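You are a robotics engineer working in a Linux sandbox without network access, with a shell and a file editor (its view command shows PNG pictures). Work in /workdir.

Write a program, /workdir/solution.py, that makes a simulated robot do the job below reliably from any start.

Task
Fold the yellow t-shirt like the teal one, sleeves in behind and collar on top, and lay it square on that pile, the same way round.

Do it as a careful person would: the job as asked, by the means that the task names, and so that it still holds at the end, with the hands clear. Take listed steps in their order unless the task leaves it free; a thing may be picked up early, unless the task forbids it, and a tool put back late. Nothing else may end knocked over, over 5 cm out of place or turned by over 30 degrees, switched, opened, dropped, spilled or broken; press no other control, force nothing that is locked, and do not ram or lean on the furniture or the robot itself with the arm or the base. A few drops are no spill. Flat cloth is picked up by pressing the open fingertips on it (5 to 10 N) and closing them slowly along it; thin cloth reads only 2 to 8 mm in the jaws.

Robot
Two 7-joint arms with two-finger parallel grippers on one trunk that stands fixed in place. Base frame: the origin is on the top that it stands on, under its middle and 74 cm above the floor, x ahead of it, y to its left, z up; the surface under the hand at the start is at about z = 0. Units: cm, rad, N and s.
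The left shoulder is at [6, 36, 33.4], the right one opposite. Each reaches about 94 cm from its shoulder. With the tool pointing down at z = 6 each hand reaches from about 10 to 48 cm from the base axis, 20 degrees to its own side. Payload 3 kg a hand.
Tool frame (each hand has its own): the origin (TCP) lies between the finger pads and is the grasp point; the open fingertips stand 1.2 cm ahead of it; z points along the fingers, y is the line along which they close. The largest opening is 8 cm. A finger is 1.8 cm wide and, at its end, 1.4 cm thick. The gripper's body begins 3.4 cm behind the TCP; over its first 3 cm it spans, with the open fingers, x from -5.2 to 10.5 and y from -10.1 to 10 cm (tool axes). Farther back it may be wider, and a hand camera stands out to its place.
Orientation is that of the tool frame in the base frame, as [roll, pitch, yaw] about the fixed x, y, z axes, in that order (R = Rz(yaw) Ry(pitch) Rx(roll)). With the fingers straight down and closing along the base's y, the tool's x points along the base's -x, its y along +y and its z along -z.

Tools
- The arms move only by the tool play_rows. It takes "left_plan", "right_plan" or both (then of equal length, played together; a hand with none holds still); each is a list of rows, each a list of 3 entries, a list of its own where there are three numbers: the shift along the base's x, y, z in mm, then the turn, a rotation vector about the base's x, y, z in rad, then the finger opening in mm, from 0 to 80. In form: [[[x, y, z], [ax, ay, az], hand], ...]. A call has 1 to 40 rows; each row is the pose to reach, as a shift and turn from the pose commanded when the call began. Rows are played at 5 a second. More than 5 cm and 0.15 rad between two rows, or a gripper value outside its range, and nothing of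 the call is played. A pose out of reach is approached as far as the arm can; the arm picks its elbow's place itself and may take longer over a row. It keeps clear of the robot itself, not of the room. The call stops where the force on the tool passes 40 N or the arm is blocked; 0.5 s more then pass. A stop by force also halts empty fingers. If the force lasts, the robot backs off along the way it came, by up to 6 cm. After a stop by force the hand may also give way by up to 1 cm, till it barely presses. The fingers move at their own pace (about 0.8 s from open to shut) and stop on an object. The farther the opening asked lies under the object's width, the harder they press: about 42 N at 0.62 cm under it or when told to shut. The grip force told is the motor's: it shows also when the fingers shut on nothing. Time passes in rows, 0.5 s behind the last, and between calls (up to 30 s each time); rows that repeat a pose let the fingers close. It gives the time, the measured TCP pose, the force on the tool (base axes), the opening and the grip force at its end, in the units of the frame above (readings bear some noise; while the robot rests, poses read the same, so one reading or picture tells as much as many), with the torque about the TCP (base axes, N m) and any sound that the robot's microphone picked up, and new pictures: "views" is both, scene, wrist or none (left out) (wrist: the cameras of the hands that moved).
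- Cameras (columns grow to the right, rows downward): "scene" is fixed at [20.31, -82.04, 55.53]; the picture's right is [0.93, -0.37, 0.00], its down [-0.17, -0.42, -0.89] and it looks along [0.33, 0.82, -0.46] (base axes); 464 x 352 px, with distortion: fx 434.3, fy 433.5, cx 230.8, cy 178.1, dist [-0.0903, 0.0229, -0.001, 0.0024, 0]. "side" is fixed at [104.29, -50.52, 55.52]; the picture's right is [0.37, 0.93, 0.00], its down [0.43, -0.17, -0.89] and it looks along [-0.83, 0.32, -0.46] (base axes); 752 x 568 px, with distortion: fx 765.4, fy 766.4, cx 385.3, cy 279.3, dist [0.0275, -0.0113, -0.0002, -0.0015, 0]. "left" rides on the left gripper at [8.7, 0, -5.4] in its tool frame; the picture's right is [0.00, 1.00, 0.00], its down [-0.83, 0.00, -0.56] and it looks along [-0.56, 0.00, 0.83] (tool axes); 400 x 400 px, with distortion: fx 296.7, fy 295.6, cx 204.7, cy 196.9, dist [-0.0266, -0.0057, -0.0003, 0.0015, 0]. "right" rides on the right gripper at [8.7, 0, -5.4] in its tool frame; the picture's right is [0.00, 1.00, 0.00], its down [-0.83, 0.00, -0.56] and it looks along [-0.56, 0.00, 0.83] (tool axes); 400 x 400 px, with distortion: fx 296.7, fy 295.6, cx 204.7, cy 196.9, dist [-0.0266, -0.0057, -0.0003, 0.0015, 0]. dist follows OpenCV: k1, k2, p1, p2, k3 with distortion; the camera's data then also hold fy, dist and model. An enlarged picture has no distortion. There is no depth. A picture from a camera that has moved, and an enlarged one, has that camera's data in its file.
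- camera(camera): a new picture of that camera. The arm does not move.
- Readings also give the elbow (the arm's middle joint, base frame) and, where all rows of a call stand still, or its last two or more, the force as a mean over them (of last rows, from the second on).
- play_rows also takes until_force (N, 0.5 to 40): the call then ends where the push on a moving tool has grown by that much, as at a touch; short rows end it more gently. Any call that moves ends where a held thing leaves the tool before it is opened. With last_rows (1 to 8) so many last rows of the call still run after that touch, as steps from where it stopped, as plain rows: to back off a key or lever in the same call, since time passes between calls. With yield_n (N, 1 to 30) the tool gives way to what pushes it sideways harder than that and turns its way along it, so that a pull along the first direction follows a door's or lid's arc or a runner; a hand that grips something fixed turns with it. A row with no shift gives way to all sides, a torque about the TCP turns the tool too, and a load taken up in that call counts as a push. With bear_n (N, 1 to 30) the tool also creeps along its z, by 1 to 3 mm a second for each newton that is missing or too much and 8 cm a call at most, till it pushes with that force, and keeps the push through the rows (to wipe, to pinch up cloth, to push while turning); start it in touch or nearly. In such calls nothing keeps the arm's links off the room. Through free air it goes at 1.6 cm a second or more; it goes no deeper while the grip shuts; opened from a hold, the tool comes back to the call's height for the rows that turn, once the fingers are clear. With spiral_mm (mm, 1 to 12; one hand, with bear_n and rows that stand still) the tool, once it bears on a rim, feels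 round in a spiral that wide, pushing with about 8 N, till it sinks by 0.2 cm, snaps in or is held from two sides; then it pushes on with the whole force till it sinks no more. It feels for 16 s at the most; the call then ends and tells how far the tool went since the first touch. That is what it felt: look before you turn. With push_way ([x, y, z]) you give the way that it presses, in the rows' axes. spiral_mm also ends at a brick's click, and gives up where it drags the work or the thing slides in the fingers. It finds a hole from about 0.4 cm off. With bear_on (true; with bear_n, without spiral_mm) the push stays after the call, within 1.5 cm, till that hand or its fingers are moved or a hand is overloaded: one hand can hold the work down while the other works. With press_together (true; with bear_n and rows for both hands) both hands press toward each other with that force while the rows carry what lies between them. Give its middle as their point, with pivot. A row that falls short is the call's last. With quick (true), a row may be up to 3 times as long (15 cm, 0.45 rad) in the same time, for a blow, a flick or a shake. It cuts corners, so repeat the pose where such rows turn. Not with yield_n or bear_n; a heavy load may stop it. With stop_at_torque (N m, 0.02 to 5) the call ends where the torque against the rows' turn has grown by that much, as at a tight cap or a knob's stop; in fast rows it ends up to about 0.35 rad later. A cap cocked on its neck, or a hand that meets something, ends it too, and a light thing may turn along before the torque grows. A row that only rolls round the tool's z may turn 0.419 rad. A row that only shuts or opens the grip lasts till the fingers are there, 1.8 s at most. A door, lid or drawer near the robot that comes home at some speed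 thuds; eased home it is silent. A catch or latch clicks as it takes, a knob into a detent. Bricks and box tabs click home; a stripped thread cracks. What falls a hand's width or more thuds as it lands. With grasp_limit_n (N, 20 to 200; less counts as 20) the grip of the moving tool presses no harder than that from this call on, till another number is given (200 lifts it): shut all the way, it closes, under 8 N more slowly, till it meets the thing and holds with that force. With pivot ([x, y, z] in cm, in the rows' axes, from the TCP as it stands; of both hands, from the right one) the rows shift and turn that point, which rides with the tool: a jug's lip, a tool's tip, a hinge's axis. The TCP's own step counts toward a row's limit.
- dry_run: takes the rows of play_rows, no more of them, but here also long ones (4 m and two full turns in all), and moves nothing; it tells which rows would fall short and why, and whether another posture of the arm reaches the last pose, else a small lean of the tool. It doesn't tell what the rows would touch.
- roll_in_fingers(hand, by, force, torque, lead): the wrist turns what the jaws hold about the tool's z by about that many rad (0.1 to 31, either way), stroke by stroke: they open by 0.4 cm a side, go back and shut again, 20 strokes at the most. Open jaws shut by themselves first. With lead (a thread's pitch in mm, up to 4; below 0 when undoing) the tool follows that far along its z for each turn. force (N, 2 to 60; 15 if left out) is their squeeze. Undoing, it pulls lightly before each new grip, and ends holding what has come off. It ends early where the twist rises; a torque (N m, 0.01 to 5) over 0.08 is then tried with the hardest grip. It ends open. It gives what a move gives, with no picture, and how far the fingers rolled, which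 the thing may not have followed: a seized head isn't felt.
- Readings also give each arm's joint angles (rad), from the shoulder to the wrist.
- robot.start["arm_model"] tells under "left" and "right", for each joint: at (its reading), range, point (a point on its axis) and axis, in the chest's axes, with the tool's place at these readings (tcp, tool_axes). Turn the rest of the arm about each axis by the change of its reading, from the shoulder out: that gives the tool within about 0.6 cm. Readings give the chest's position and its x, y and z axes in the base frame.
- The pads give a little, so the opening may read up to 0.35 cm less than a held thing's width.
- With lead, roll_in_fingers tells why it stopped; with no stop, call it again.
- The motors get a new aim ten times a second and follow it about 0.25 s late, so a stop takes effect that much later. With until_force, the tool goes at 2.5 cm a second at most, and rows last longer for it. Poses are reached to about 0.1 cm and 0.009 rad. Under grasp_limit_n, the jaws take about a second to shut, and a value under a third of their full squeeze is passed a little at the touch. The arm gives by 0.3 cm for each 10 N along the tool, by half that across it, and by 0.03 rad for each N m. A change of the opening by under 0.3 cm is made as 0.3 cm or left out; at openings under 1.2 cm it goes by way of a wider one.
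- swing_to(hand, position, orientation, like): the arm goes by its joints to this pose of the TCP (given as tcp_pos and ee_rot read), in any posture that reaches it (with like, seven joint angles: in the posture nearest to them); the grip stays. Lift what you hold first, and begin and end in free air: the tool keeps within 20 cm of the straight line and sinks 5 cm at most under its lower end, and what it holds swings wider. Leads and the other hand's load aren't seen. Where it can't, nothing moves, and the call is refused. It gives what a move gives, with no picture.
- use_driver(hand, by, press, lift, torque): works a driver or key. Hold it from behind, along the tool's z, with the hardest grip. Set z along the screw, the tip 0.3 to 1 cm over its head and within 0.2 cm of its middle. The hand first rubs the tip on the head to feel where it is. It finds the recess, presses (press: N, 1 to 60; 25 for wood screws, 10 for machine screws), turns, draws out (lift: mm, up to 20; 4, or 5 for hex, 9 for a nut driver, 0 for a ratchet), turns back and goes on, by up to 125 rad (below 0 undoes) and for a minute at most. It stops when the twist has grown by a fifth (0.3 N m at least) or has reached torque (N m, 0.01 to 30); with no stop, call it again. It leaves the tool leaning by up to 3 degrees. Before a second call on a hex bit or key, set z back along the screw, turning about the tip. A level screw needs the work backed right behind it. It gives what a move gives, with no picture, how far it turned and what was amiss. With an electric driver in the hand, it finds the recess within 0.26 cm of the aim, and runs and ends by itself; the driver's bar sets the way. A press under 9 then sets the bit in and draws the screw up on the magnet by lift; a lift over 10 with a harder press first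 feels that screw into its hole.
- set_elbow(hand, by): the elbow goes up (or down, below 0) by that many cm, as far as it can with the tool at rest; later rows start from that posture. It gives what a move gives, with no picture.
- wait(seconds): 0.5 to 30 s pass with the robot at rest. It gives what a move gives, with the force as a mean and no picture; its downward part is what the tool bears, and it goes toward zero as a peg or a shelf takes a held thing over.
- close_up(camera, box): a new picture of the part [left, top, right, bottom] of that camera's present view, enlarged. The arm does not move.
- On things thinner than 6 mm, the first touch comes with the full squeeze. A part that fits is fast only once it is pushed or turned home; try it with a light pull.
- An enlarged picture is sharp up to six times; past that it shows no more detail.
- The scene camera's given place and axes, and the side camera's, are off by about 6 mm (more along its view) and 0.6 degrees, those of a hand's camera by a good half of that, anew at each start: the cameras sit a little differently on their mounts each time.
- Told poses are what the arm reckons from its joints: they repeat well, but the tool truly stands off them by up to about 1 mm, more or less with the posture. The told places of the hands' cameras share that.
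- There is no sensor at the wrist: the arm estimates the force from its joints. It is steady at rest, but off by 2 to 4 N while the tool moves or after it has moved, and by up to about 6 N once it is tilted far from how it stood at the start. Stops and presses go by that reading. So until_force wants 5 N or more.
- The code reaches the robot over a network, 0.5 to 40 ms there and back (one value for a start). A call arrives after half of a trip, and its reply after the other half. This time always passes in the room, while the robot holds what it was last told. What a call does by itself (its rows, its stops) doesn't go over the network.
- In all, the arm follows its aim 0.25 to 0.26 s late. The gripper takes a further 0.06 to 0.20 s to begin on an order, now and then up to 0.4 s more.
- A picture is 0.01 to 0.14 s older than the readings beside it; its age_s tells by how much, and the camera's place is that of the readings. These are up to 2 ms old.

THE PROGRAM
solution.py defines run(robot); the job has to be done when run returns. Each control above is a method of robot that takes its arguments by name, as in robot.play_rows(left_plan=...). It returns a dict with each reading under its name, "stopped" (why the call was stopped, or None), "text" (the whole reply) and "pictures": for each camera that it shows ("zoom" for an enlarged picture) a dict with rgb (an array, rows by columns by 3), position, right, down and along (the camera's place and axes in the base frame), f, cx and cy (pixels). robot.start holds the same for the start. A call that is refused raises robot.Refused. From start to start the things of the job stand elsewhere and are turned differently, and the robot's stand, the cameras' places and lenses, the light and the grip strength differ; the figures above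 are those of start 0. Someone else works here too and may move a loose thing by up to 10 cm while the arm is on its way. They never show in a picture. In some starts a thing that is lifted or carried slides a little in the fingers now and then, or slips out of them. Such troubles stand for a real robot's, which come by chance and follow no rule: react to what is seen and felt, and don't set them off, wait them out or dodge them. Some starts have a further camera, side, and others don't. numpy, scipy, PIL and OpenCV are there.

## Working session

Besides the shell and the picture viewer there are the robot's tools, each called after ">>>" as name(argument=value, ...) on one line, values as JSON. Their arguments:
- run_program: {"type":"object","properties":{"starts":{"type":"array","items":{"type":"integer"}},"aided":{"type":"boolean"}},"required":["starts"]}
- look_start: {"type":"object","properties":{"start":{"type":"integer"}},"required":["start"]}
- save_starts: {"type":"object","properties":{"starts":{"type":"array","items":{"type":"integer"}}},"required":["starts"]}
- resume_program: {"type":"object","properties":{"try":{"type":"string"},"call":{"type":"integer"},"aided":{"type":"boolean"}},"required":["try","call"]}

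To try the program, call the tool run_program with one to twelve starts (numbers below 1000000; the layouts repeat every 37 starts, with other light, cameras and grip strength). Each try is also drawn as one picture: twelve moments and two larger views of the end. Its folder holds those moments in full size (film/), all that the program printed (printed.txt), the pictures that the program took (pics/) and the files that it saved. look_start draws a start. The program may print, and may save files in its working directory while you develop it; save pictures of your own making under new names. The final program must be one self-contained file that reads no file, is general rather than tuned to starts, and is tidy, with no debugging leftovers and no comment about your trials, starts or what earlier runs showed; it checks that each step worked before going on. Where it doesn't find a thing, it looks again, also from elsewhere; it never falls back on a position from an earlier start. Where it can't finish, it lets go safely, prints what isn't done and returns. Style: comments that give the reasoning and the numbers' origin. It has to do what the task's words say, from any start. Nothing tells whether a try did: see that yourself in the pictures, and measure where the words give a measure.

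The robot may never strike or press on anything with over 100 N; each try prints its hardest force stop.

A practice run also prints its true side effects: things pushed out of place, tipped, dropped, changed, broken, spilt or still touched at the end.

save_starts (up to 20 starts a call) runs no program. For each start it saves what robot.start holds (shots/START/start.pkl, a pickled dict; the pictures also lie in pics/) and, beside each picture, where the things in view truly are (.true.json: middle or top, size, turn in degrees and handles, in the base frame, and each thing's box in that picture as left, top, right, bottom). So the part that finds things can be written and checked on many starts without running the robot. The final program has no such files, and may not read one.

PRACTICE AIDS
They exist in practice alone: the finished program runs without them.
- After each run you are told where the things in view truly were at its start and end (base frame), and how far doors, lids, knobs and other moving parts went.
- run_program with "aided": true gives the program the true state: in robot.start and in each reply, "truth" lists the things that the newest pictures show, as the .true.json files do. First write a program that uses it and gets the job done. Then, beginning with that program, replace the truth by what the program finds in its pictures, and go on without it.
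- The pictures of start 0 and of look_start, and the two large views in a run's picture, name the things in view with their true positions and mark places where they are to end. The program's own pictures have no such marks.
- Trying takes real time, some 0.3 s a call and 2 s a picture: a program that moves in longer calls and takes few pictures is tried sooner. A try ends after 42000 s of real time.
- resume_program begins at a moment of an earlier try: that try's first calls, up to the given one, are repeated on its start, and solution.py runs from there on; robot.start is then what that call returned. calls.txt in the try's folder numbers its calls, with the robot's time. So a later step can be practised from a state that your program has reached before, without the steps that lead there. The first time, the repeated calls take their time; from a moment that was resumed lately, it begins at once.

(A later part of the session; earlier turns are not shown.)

```bash
cd /workdir && ls && wc -l dev/*.py && cat build.sh
```

```text
build.sh
dev
pics
runs
shots
solution.py
start0
tmp
  112 dev/a_core.py
   94 dev/b_arms.py
   46 dev/base0.py
  105 dev/c_plan.py
  120 dev/d_shirt.py
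  117 dev/e_see.py
  146 dev/f_moves.py
   21 dev/log.py
   62 dev/x2.py
   27 dev/x3.py
  209 dev/x4.py
  189 dev/x5.py
 1248 total
#!/bin/sh
cd /workdir; cat dev/a_core.py dev/log.py dev/b_arms.py dev/c_plan.py dev/d_shirt.py dev/e_see.py dev/f_moves.py dev/$1.py > solution.py
```

```bash
cd /workdir && cat dev/x5.py
```

```text
DRAGS = (6, 12, 18)


def at_speed(stops, speed):
    return [dict(stop, speed=speed) for stop in stops]


class Job(Worker):
    def survey(s):
        s.move({h: camera_pose(np.array([33, 24 * SIDE[h], 72]), [40, 24 * SIDE[h], 0]) for h in HANDS}, views='wrist')
        pics = [s.arms.reading['pictures'][h] for h in HANDS]
        s.truth = LOG.truth(s.arms.reading, 'SURVEY')
        ways, edges = find_table(pics)
        pile = min((r for h, p in zip(HANDS, pics) for r in [find_pile([p], (35, 28 * SIDE[h]))] if r), key=lambda r: r[1])[0]
        s.room = Room(ways, edges, pile.origin, pile.angle)
        LOG('room', edges, pile.origin.round(1), round(np.degrees(pile.angle)))
        s.berths = places(s.room, [side_lay(d) for d in (3, 8, 12)], count=60)
        return max((Shape(pics, (35, y)) for y in (-20, 25)), key=lambda sh: sh.area)

    def lay_options(s, hand, a0, b0, found):
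        out = []
        for _, cost, frame, h, lay, _ in found:
            p, q = (a0, b0) if h == hand else (b0, a0)
            a, b = carried(h, p, q, frame(lay.a), frame(lay.b))
            out.append((cost + 0.3 * worry(s.room.off_robot(swept(a[1:5], b[1:5])).min()) + 0.003 * length(a[4] - a[1]), facing(h, a, b), (frame, h, lay)))
        return out

    def cone(s, spot=None, heading=None, holder=None):
        found = places(s.room, [cone_lay(0)], [holder] if holder else HANDS, 16)
        if not holder:
            holder = min(HANDS, key=lambda h: s.room.plan({h: [(*spot, 1.5, heading)], OTHER[h]: [PARK[OTHER[h]]]})[0] + reach_cost(h, np.array([*spot, 30])))
            found = places(s.room, [cone_lay(0)], [holder], 16)
        options = []
        for _, cost, frame, h, lay, _ in found:
            a = frame(lay.a); head = frame.angle + np.pi
            radial = lambda xy: bearing(xy - BASE[h]) - SIDE[h] * 0.785
            h0 = radial(spot) + wrap(heading - radial(spot)); h1 = radial(a[0, :2]) + wrap(head - radial(a[0, :2]))
            mid = (a[0, :2] + spot) / 2
            track = [(*spot, 1.5, h0), (*(spot + 4 * unit(heading)), 24, h0), (*mid, 50, (h0 + h1) / 2), (*a[0, :2], 54, h1), (*a[0], h1), (*a[1], h1)]
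            options.append((cost, {h: track, OTHER[h]: [PARK[OTHER[h]]]}, frame))
        stops, frame = s.take(options, [holder], 28, 1.8, tag='CONE', twists=(0, -0.5, 0.5, -1, 1, np.pi))
        s.move(*stops)
        LOG('cone', frame.origin.round(), round(np.degrees(frame.angle)))
        return holder, frame

    def open_out(s, heap, variant):
        lobes = heap.lobes(); y = s.truth
        want = [y['neck'], y['own_corners'][3], y['own_corners'][2]][variant][:2]
        LOG('lobes', [(round(f, 1), p.round(1).tolist()) for f, p, a in lobes])
        _, spot, heading = min(lobes, key=lambda l: length(l[1] - want))
        holder, frame = s.cone(spot, heading)
        hems = set()
        for cycle in range(5):
            free = OTHER[holder]; b0 = s.arms.now(holder)[:3]
            if cycle == 0:
                shape = Shape(s.watch(free, frame([0, 6]), 40, 'cone'), frame([0, 6]))
                ok = (shape.depth > 1.0) & (length(shape.grid.xy - frame([0, 4])) < 20)
                pts = shape.grid.xy[ok]; spot = pts[length(pts - b0[:2]).argmax()]
            else:
                shape = Shape(s.watch(free, frame([0, -24]), 46, 'corners'), frame([0, -24]))
                corners = [(f, p, u) for f, p, u in shape.corners() if -50 < frame.local(p)[1] < -12]
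                LOG('corners', [(round(f, 2), p.round(1).tolist(), frame.local(p).round().tolist()) for f, p, u in corners])
                corners = [c for c in corners if c[0] < 0.75 and s.room.free(c[1]) > 0]
                if not corners: raise Setback('no corner')
                pair = len(corners) > 1 and 28 < length(corners[0][1] - corners[1][1]) < 35 and not hems
                if pair:
                    corners = sorted(corners[:2], key=lambda c: -frame.local(c[1])[0])
                    spot = corners[0][1] + 1.8 * corners[0][2]
                    s.take([(0, facing(free, [(*spot, 1.5)], [b0]), None)], [free], tag='CORNER')
                    hems.add(free); s.release([holder]); holder, free = free, holder; b0 = s.arms.now(holder)[:3]
                    corners = corners[1:]
                spot = corners[0][1] + 1.8 * corners[0][2]; hems.add(free)
            a0 = np.append(spot, 1.5); chord = length(a0 - b0)
            if len(hems) == 2:
                lays = [drag_lay(30, 42, d, [('a', -FOLD, -35)], patch((-10, 0, 10), (-38, -28))) for d in DRAGS]; nxt = HANDS
            elif hems:
                lays = [drag_lay(min(chord, 45), 45, d, [('a', -14, -27), ('a', 0, -21)], patch((-14, 0), (-29, -21))) for d in DRAGS]; nxt = [OTHER[next(iter(hems))]]
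            else:
                lays = [drag_lay(min(chord, 45), 33, d, [('a', 15, -26), ('b', -15, -26), ('a', 0, -21)], patch((-15, 0, 15), (-27, -20))) for d in DRAGS]; nxt = [free]
            stops, (frame, free, lay) = s.take(s.lay_options(free, a0, b0, places(s.room, lays, nxt)), [free], tag='LAY')
            LOG('lay', 'hems', hems, 'chord', round(chord, 1), frame.origin.round(), round(np.degrees(frame.angle)), frame.sign, 'drag', 18 - lay.cost / 0.06)
            s.move(*stops[:4], views='both'); LOG.truth(s.arms.reading, 'HANG')
            s.move(*at_speed(stops[4:], 18))
            s.release([free]); holder = OTHER[free]
            if len(hems) == 2: return holder, frame
        raise Setback('no hem')

    def shoulder_spot(s, shape, G):
        ys = np.arange(5, -12, -0.1); inside = shape.inside(G(np.c_[0 * ys + FOLD, ys])) > 0
        return G([FOLD, ys[inside.argmax()] - 1.3, 1.5])

    def side_lays(s, holder, lay):
        free = OTHER[holder]
        shape = Shape(s.watch(free, lay([0, -31]), 46, 'top'), lay([0, -31]))
        G = Frame(np.array(s.truth['neck'][:2]) - 2 * lay.axes[1], lay.angle + np.pi, lay.sign)
        a0, b0, hands, takers = s.shoulder_spot(shape, G), s.arms.now(holder)[:3], [free], [free]
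        for count in range(3):
            up = len(shape.red) > 60
            LOG('face up', up, len(shape.red), 'F', G.local(a0[:2]).round(1), 'chord', length(a0 - b0).round(1))
            options = []
            for _, cost, F, h, l, _ in s.berths:
                if h not in hands: continue
                more = (F.sign == G.sign) + (not up)
                a, b = side_tracks(12 - l.cost / 0.06, not more)
                a[:, 1] -= 0.8 if count == 0 else np.clip(38.9 - length(a0 - b0), 0, 2)
                a, b = carried(h, a0, b0, F(a), F(b))
                options.append((cost + 1.0 * more + 0.3 * worry(s.room.off_robot(swept(a[1:5], b[1:5])).min()), facing(h, a, b), (F, more)))
            stops, (F, more) = s.take(sorted(options, key=lambda o: o[0])[:30], takers, 30, tag='SIDE', twist_cost=0.3)
            LOG('berth', F([0, -21.5]).round(), round(np.degrees(F.angle)), F.sign, 'more', more, 'origin', F.origin.round(1))
            s.move(*stops[:4], views='both'); LOG.truth(s.arms.reading, 'HANG')
            s.move(*at_speed(stops[4:6], 18), *at_speed(stops[6:], 10), views='wrist'); s.release(HANDS)
            shape = s.look(F([0, -21.5]), 'side')
            c = np.array(s.truth['own_corners'])[:, :2]; neck = np.array(s.truth['neck'][:2])
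            far = F.local(c[:2])[:, 0].argmin(); H, S = c[far], c[3 - far]
            if not more: return shape, F, neck, S, H
            G = Frame(neck, bearing(neck - H) - F.sign * np.arctan2(15.8, 40.5) * -1, -F.sign); G = Frame(G([0, 2]), G.angle, G.sign)
            corner = min(shape.corners(), key=lambda k: length(k[1] - H)); LOG('G', round(np.degrees(G.angle)), 'corner', corner[0], corner[1] - H)
            a0, b0, hands, takers = s.shoulder_spot(shape, G), np.append(corner[1] + 1.8 * corner[2] if length(corner[1] - H) < 3 else H, 1.5), HANDS, HANDS
        raise Setback('never face down')

    def far_fold(s, shape, F, neck, S, H):
        q = F.local(shape.points); ys = np.arange(-38, -8, 1.0); xs = np.array([q[abs(q[:, 1] - v) < 0.5, 0].max(initial=0) for v in ys])
        sl, x0 = np.polyfit(ys, xs, 1)
        G = Frame(neck, bearing(F([x0, 0]) - F([x0 - sl, -1])), F.sign); G = Frame(G([0, 2]), G.angle, G.sign)
        ls, lh = G.local(S) + [0.3, -0.3], G.local(H) + [0.7, 0.7]
        LOG('far corners', ls.round(1), lh.round(1), 'near edge', G.local(F([x0, 0])).round(1), 'slope', round(sl, 3))
        a, b = (G(t) for t in far_tracks([ls * [-1, 1], lh * [-1, 1]]))
        stops, _ = s.take([(0, facing(h, a, b), h) for h in HANDS], HANDS, 28, tag='FAR')
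        s.move(*at_speed(stops, 12), views='wrist'); s.release(HANDS)
        return s.look(G([0, -21.5]), 'strip'), G

    def half_fold(s, shape, G):
        q = G.local(shape.points); top, bottom = q[:, 1].max(), np.percentile(q[:, 1], 0.5)
        band = lambda v: q[abs(q[:, 1] - v) < 1, 0]
        tm = (band(top - 6).max() + band(top - 6).min()) / 2; tw = np.ptp(band(top - 6)) / 2; bm = (band(bottom + 3).max() + band(bottom + 3).min()) / 2
        LOG('strip top', round(top, 1), 'bottom', round(bottom, 1), 'widths', [round(np.ptp(band(v)), 1) for v in np.linspace(top - 5, bottom + 2, 6)])
        ends = []
        for sg in (1, -1):
            x = tm + sg * max(tw - 1.8, 7.2); v0 = q[abs(q[:, 0] - x) < 0.5, 1].max() - 1.5; v1 = bottom + (top - v0) - 1.5
            r = (v0 - v1) / 2
            ends.append(G([(x + (bm - tm) * t, v0 + (v1 - v0) * t, z) for t, z in ((0, 1.5), (0.2, 0.6 * r), (0.5, 0.88 * r), (0.8, 0.6 * r), (1, 3.6))]))
        stops, _ = s.take([(0, facing(h, *ends), h) for h in HANDS], HANDS, 36, 2.2, tag='HALF')
        s.move(*at_speed(stops, 16), views='wrist'); s.release(HANDS, 36)
        return s.look(G([0, -32]), 'packet')

    def transfer(s, shape, G, variant):
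        q = G.local(shape.points); LOG('packet', np.ptp(q, axis=0).round(1))
        opening, inset, drag = ((40, 1.3, 6), (60, 2.2, 6), (50, 1.5, 12))[variant]
        x = (np.percentile(q[:, 0], 1) + np.percentile(q[:, 0], 99)) / 2; fold = q[abs(q[:, 0] - x) < 2, 1].max()
        P = Frame(s.room.pile, s.room.collar); L = 22.3 - inset
        head0 = G.angle + np.pi; rated = []
        lift = np.array([G([x, fold - inset, 2]), G([x, fold - inset - 3, 13]), G([x, fold - 12, 29])])
        lay = P([(0, 11.2 - t, PILE_TOP + z) for t, z in ((-drag, L + 1), (4 - drag / 2, L - 6), (L - 7, 8), (L, 2.8))])
        for turn in wrap(s.room.collar - head0) + np.array([0, 2 * np.pi, -2 * np.pi]):
            if abs(turn) > 5.5: continue
            way = [np.append(lift[-1] + t * (lay[0] + [0, 0, 3] - lift[-1]), head0 + t * turn) for t in (0.33, 0.67, 1)]
            track = np.vstack([np.c_[lift, [head0] * 3], way, np.c_[lay, [head0 + turn] * 4]])
            for h in HANDS:
                for tilt in (0, 0.3, -0.3, 0.55, -0.55):
                    for twist in (np.pi / 2, -np.pi / 2):
                        cost, poses = s.room.plan({h: track, OTHER[h]: [PARK[OTHER[h]]]}, [twist], 0, [tilt], True)
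                        rated.append((cost + abs(tilt) + 0.05 * abs(turn), poses, (h, round(turn, 1), tilt, round(twist, 1))))
        hand = min(rated, key=lambda r: r[0])[2][0]
        stops, info = s.take_planned([r for r in rated if r[2][0] == hand], [hand], opening, 2.8, 'TRANSFER'); LOG('transfer', info, 'variant', opening, inset, drag)
        s.move(*at_speed(stops[:2], 15), views='both')
        s.move(*at_speed(stops[2:5], 18), views='both')
        s.move(*at_speed(stops[5:], 12), views='both'); s.release([hand], opening)
        s.watch(hand, s.room.pile, 42, 'END')
        s.arms.picture('scene')


def run(robot):
    k = STARTS.index(START)
    job = Job(robot)
    try:
        heap = job.survey()
        holder, lay = job.open_out(heap, k % 3)
        state = job.side_lays(holder, lay)
        strip, G = job.far_fold(*state)
        packet = job.half_fold(strip, G)
        job.transfer(packet, G, (k // 3) % 3)
    except Exception as e:
        import traceback
        LOG('FAILED', traceback.format_exc()[-700:] if not isinstance(e, Setback) else e)


STARTS = [0, 31, 4, 7, 9, 11, 12, 14, 2, 21, 5, 13]
```

```bash
cd /workdir && cat dev/a_core.py dev/b_arms.py dev/c_plan.py dev/log.py
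```

```text
import re

import cv2
import numpy as np
from scipy import ndimage, optimize
from scipy.spatial.transform import Rotation

HANDS = ('left', 'right')
OTHER = {'left': 'right', 'right': 'left'}
SIDE = {'left': 1, 'right': -1}
BASE = {'left': np.array([6.0, 36.0]), 'right': np.array([6.0, -36.0])}
CAMERA_AT = np.array([8.7, 0.0, -5.4])
CAMERA_SLANT = 0.594


def unit(angle):
    return np.stack([np.cos(angle), np.sin(angle)], -1)


def bearing(v):
    return np.arctan2(v[..., 1], v[..., 0])


def wrap(angle):
    return (angle + np.pi) % (2 * np.pi) - np.pi


def length(v):
    return np.linalg.norm(v, axis=-1)


def project(pic, points):
    d = points - np.asarray(pic['position'])
    depth = d @ np.asarray(pic['along'])
    ahead = depth > 1
    depth = np.where(ahead, depth, 1)
    x, y = d @ np.asarray(pic['right']) / depth, d @ np.asarray(pic['down']) / depth
    r2 = x * x + y * y
    k1, k2, p1, p2, k3 = pic.get('dist', np.zeros(5))
    radial = 1 + r2 * (k1 + r2 * (k2 + r2 * k3))
    u = pic['f'] * (x * radial + 2 * p1 * x * y + p2 * (r2 + 2 * x * x)) + pic['cx']
    v = pic.get('fy', pic['f']) * (y * radial + p1 * (r2 + 2 * y * y) + 2 * p2 * x * y) + pic['cy']
    good = ahead & (r2 < 1.5)
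    return np.where(good, u, -99).astype(np.float32), np.where(good, v, -99).astype(np.float32)


def hsv(rgb):
    return cv2.split(cv2.cvtColor(cv2.GaussianBlur(rgb, (0, 0), 0.8).astype(np.float32) / 255, cv2.COLOR_RGB2HSV))


def is_yellow(rgb):
    h, s, v = hsv(rgb)
    return (h > 33) & (h < 66) & (s > 0.48) & (v > 0.08)


def is_teal(rgb):
    h, s, v = hsv(rgb)
    return (h > 164) & (h < 200) & (s > 0.33) & (v > 0.12)


def is_table(rgb):
    h, s, v = hsv(rgb)
    return (h > 62) & (h < 152) & (s > 0.1) & (s < 0.5) & (v > 0.1)


class Grid:
    def __init__(self, centre, half, step):
        self.step = step
        self.origin = np.asarray(centre[:2], float) - half
        self.n = int(2 * half / step)
        self.xy = self.origin + step * np.moveaxis(np.indices((self.n, self.n)), 0, -1)

    def sample(self, pic, image, z, outside=0):
        u, v = project(pic, np.dstack([self.xy, np.full((self.n, self.n), z)]))
        return cv2.remap(image.astype(np.float32), u, v, cv2.INTER_LINEAR, borderValue=outside)

    def read(self, field, xy):
        index = np.moveaxis((xy - self.origin) / self.step, -1, 0)
        return ndimage.map_coordinates(field, index.reshape(2, -1), order=1, mode='nearest').reshape(xy.shape[:-1])


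def largest(mask):
    labels, count = ndimage.label(mask)
    if not count:
        return mask
    return labels == 1 + np.argmax(np.bincount(labels.ravel())[1:])


def find_table(pics):
    grid = Grid((25, 0), 95, 1.0)
    score = np.zeros((grid.n, grid.n))
    for pic in pics:
        rgb = pic['rgb']
        top = is_table(rgb) | is_yellow(rgb) | is_teal(rgb)
        h, s, v = hsv(rgb)
        vote = np.where(top, 1.0, np.where((s > 0.1) & (h < 45), -1.0, -0.3))
        score += grid.sample(pic, vote, 0.0)
    score = np.clip(score, -1, 1)
    seen = score != 0
    xy, score = grid.xy[seen], score[seen]
    best = (-np.inf,)
    for angle in np.radians(np.arange(0, 90)):
        ways = unit(angle + np.arange(4) * np.pi / 2)
        along = np.rint(xy @ ways.T).astype(int)
        edges = np.full(4, 30)
        for k in list(range(4)) * 3:
            inside = (np.delete(along, k, 1) <= np.delete(edges, k)).all(1)
            gain = np.cumsum(np.bincount(along[inside, k].clip(0), score[inside]))
            edges[k] = np.argmax(gain)
        if gain.max() > best[0]:
            best = (gain.max(), ways, edges.astype(float))
    return best[1], best[2]


def pose(xy, z, yaw, lean=(0, 0), grip=0):
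    return np.array([xy[0], xy[1], z, yaw, lean[0], lean[1], grip], float)


def attitude(p):
    tip = np.stack([p[..., 5], -p[..., 4], 0 * p[..., 4]], -1)
    return Rotation.from_rotvec(tip) * Rotation.from_euler('z', p[..., 3]) * Rotation.from_euler('y', np.pi)


def camera_pose(at, target, grip=80, yaw=None):
    d = np.asarray(target, float) - at
    yaw = bearing(d) if yaw is None else yaw
    p = pose(at, at[2], yaw, d[:2] / (length(d[:2]) + 1e-9) * np.arctan2(length(d[:2]), -d[2]) - CAMERA_SLANT * unit(yaw), grip)
    p[:3] -= attitude(p).apply(CAMERA_AT)
    return p


class Arms:
    def __init__(self, robot):
        self.robot = robot
        self.reading = robot.start
        self.grip = {h: 80.0 if robot.start[h + '_width'] > 4 else 0.0 for h in HANDS}

    def width(self, hand):
        return self.reading[hand + '_width']

    def now(self, hand):
        place = np.array(self.reading[hand + '_tcp_pos'])
        turn = Rotation.from_euler('xyz', self.reading[hand + '_ee_rot'])
        z = turn.apply([0, 0, 1])
        lean = z[:2] / (length(z[:2]) + 1e-9) * np.arctan2(length(z[:2]), -z[2])
        x = (Rotation.from_rotvec([-lean[1], lean[0], 0]) * turn).apply([-1, 0, 0])
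        middle = bearing(place[:2] - BASE[hand]) - SIDE[hand] * 0.785
        return pose(place, place[2], middle + wrap(bearing(x) - middle), lean, self.grip[hand])

    def rows(self, hand, path):
        start = self.now(hand)
        turns = (attitude(path) * attitude(start).inv()).as_rotvec()
        return [[((p[:3] - start[:3]) * 10).tolist(), t.tolist(), float(p[6])] for p, t in zip(path, turns)]

    def play(self, paths, **options):
        count = len(next(iter(paths.values())))
        for i in range(0, count, 40):
            plans = {h + '_plan': self.rows(h, np.array(p[i:i + 40])) for h, p in paths.items()}
            self.reading = self.robot.play_rows(**plans, **options)
            for h, p in paths.items():
                self.grip[h] = p[i:i + 40][-1][6]
            LOG.call(self, paths, options)
            if self.reading['stopped']:
                return False
        return all(length(self.now(h)[:3] - p[-1][:3]) < 1.0 for h, p in paths.items())

    def paths(self, stops):
        """stops: dicts hand -> pose, with optional 'speed' (cm/s) and 'stay' (rows)"""
        at = {h: self.now(h) for h in HANDS if any(h in s for s in stops)}
        paths, self.ends = {h: [] for h in at}, []
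        for stop in stops:
            goal = {h: np.array(stop.get(h, at[h]), float) for h in at}
            step = stop.get('speed', 23) / 5
            count = max(max(length(goal[h][:3] - at[h][:3]) / step, length(goal[h][3:6] - at[h][3:6]) / 0.13) for h in at)
            count = max(1, int(np.ceil(count)))
            for h in at:
                for t in [*np.arange(1, count + 1) / count, *[1] * stop.get('stay', 0)]:
                    paths[h].append(np.append((at[h] + t * (goal[h] - at[h]))[:6], goal[h][6]))
            at = goal
            self.ends.append(len(paths[h]))
        return paths

    def move(self, *stops, **options):
        return self.play(self.paths(stops), **options)

    def falls_short(self, stops):
        """None if all is in reach, else the number of the first stop that is not."""
        paths = self.paths(stops)
        count = len(next(iter(paths.values())))
        keep = np.unique(np.r_[np.array(self.ends) - 1, np.linspace(0, count - 1, max(2, 40 - len(stops))).round().astype(int)])
        try:
            text = self.robot.dry_run(**{h + '_plan': self.rows(h, np.array(p)[keep]) for h, p in paths.items()})['text']
        except self.robot.Refused as e:
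            LOG('   refused', e)
            return 0
        rows = [int(n) for n in re.findall(r'fall short: row (\d+)', text)]
        if 'short' not in text:
            return None
        first = int(np.searchsorted(self.ends, keep[min(rows, default=1) - 1], side='right'))
        LOG('   dry stop', first, 'of', len(stops), {h[0]: np.round(p[keep[min(rows, default=1) - 1]][:6], 1).tolist() for h, p in paths.items()}, re.sub(r'row [\d,]+ |would |the ', '', text[:330]).replace('\n', ' | '))
        return first

    def picture(self, camera, box=None):
        if box is None:
            return self.robot.camera(camera=camera)['pictures'][camera]
        return self.robot.close_up(camera=camera, box=[int(b) for b in box])['pictures']['zoom']


RADII = np.array([9, 8, 8, 7, 6.5, 6.5, 6, 6, 7, 7, 6, 5, 4, 5.3, 4, 3, 2.5], np.float32)
TWISTS = (0, -0.5, 0.5, -1.0, 1.0, -1.57, 1.57)
TILTS = np.array([0, 0.25, -0.3, -0.55])
PILE_HALF = np.array([11.45, 9.45])
PILE_TOP = 4.2


def direction(v):
    return v / (length(v)[..., None] + 1e-9)


def links(hand, p):
    x, y, z = np.moveaxis(attitude(p.reshape(-1, 7)).as_matrix().reshape(*p.shape[:-1], 3, 3), -1, 0)
    tcp, shoulder = p[..., :3], np.append(BASE[hand], 33.4)
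    flange = tcp - 20.7 * z
    out = direction((flange - shoulder) * [1, 1, 0])
    wrist = flange - 8.8 * direction(out - z * (out * z).sum(-1, keepdims=True))
    span, way = length(wrist - shoulder)[..., None], direction(wrist - shoulder)
    along = (32.66 ** 2 - 39.28 ** 2 + span ** 2) / (2 * span)
    up = [0, 0, 1] * (way * out).sum(-1, keepdims=True) - out * way[..., 2:]
    elbow = shoulder + along * way + np.sqrt((32.66 ** 2 - along ** 2).clip(0)) * direction(up)
    spheres = ([shoulder * [1, 1, t] + 0 * tcp for t in (0.25, 0.6, 1)]
               + [shoulder + t * (elbow - shoulder) for t in (0.33, 0.67, 1)]
               + [elbow + t * (wrist - elbow) for t in (0.25, 0.5, 0.75, 1)]
               + [flange, flange + 8 * z] + [tcp - 7 * z + t * y for t in (-6.5, 0, 6.5)] + [tcp - 6 * z + 8 * x, tcp - z])
    return np.stack(spheres, -2), span[..., 0]


def worry(margin):
    return np.exp(-np.maximum(margin, -8) / 1.2)


class Room:
    def __init__(self, ways, edges, pile, collar):
        self.ways, self.edges, self.pile, self.collar = ways, edges, np.asarray(pile), collar

    def inside_edge(self, xy):
        return (self.edges - xy @ self.ways.T).min(-1)

    def off_pile(self, xy, z=0):
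        beyond = abs((xy - self.pile) @ unit(self.collar + np.array([0, np.pi / 2])).T) - PILE_HALF
        beyond = np.concatenate([beyond, (0 * beyond[..., 0] + np.where(z > PILE_TOP, z - PILE_TOP, -99))[..., None]], -1)
        return length(beyond.clip(0)) + beyond.max(-1).clip(max=0)

    def off_robot(self, xy):
        return np.minimum.reduce([length(xy) - 5.5] + [length(xy - BASE[h]) - 9 for h in HANDS])

    def free(self, xy):
        return np.minimum.reduce([self.inside_edge(xy), self.off_pile(xy), self.off_robot(xy)])

    def over_pile(self, spheres):
        return (self.off_pile(spheres[..., 12:, :2], spheres[..., 12:, 2]) - RADII[12:].clip(max=3.5)).min(-1)

    def arm_cost(self, hand, poses, on_pile=False):
        spheres, span = links(hand, poses)
        margins = [span - 20, 72 - span,
                   10 * (2.86 - abs(poses[..., 3] - bearing(poses[..., :2] - BASE[hand]) + SIDE[hand] * 0.785)),
                   (length(spheres[..., :2]) - RADII).min(-1) - 1.5,
                   (length(spheres[..., 10:, None, :] - spheres[..., None, :3, :]) - RADII[10:, None] - RADII[:3]).min((-1, -2)) + 0.5]
        if not on_pile:
            margins.append(self.over_pile(spheres) - 0.5)
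        return spheres.astype(np.float32), worry(np.array(margins)).sum(0)

    def plan(self, tracks, twists=TWISTS, twist_cost=0.15, tilts=TILTS, on_pile=False):
        poses, spheres, cost = {}, {}, {}
        for hand, track in tracks.items():
            track = np.asarray(track, float)
            if track.shape[1] == 7:
                poses[hand], extra = track[:, None, None], 0
            else:
                yaw = np.unwrap(track[:, 3])[:, None] + twists
                yaw -= 2 * np.pi * np.rint((yaw - bearing(track[:, :2] - BASE[hand])[:, None] + SIDE[hand] * 0.785).mean(0) / (2 * np.pi))
                p = poses[hand] = np.zeros((*yaw.shape, len(tilts), 7))
                p[..., :3], p[..., 3] = track[:, None, None, :3], yaw[..., None]
                p[..., 4:6] = unit(p[..., 3]) * np.array(tilts)[:, None]
                p[..., :2] -= 1.2 * p[..., 4:6]
                extra = twist_cost * np.abs(twists)[:, None] + 0.2 * np.abs(tilts)
            spheres[hand], cost[hand] = self.arm_cost(hand, poses[hand], on_pile)
            cost[hand] = cost[hand] + extra
        a, b = (spheres[h].reshape(len(spheres[h]), -1, 3) for h in HANDS)
        apart = np.sqrt(abs((a * a).sum(-1)[:, :, None] + (b * b).sum(-1)[:, None] - 2 * a @ b.transpose(0, 2, 1)))
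        apart = apart.reshape(-1, *spheres['left'].shape[1:4], *spheres['right'].shape[1:4])
        gap = ((apart - RADII[:, None, None, None]).min(3) - RADII).min(-1)
        total = worry(gap) + cost['left'][..., None, None] + cost['right'][:, None, None]
        each = total.min((2, 4))
        overall = (each.mean(0) + each.max(0)) / 2
        i, j = np.unravel_index(overall.argmin(), overall.shape)
        chosen = total[:, i, :, j]
        ti, tj = np.unravel_index(chosen.reshape(len(chosen), -1).argmin(1), chosen.shape[1:])
        every = np.arange(len(chosen))
        pick = lambda h, twist, tilt: poses[h][every % len(poses[h]), twist, tilt]
        return overall[i, j], dict(left=pick('left', i, ti), right=pick('right', j, tj))


def gaps(a, b, first=0):
    return (length(a[..., first:, None, :] - b[..., None, first:, :]) - RADII[first:, None] - RADII[first:]).min((-1, -2))


def reach_cost(hand, points):
    xy = points[..., :2]
    radius = length(xy - BASE[hand])
    farthest = 8.8 + np.sqrt(72 ** 2 - (points[..., 2] - 12.7) ** 2)
    return worry(radius - 19) + worry(farthest - radius) + worry(length(xy) - 14) + worry(length(xy - BASE[OTHER[hand]]) - 20)


import os, time, json
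class Log:
    def __init__(s): s.f=open('log.txt','a'); s.t0=time.time(); s.n=0
    def __call__(s,*a): print(*a,file=s.f,flush=True)
    def call(s,arms,paths,opt):
        l=arms.reading; s.n+=1
        o=[f"m{s.n} t={l['time_s']:.1f} real={time.time()-s.t0:.0f} rows={len(next(iter(paths.values())))}"]
        for h,p in paths.items():
            e=length(arms.now(h)[:3]-p[-1][:3])
            o.append(f"{h[0]}:{np.round(arms.now(h)[:6],1).tolist()} F{l[h+'_force']} w{l[h+'_width']}"+(f' ERR{e:.1f}' if e>0.6 else '')+f" e{length(links(h,arms.now(h))[0][5]-l[h+'_elbow']):.0f}")
        s(*o,opt or '', l['stopped'] or '')
        for line in l['text'].split('\n'):
            if line and not any(line.startswith(k) for k in ('time_s','left_','right_','chest','left joints','right joints','stopped')): s('     |',line[:300])
    def truth(s,rep,tag=''):
        s(tag,'PICS',sorted(f[:3] for f in os.listdir('pics'))[-1] if os.path.isdir('pics') else '')
        for t in rep.get('truth',[]):
            if 'yellow' in t['name']: s(tag,'TRUTH',t['own_corners'],'neck',t['neck'],'open',t['lies_open'],'top',t['top_z']); return t
LOG=Log()
START=int(os.getcwd().split('start')[-1].split('_')[0]) if 'start' in os.getcwd() else -1
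```

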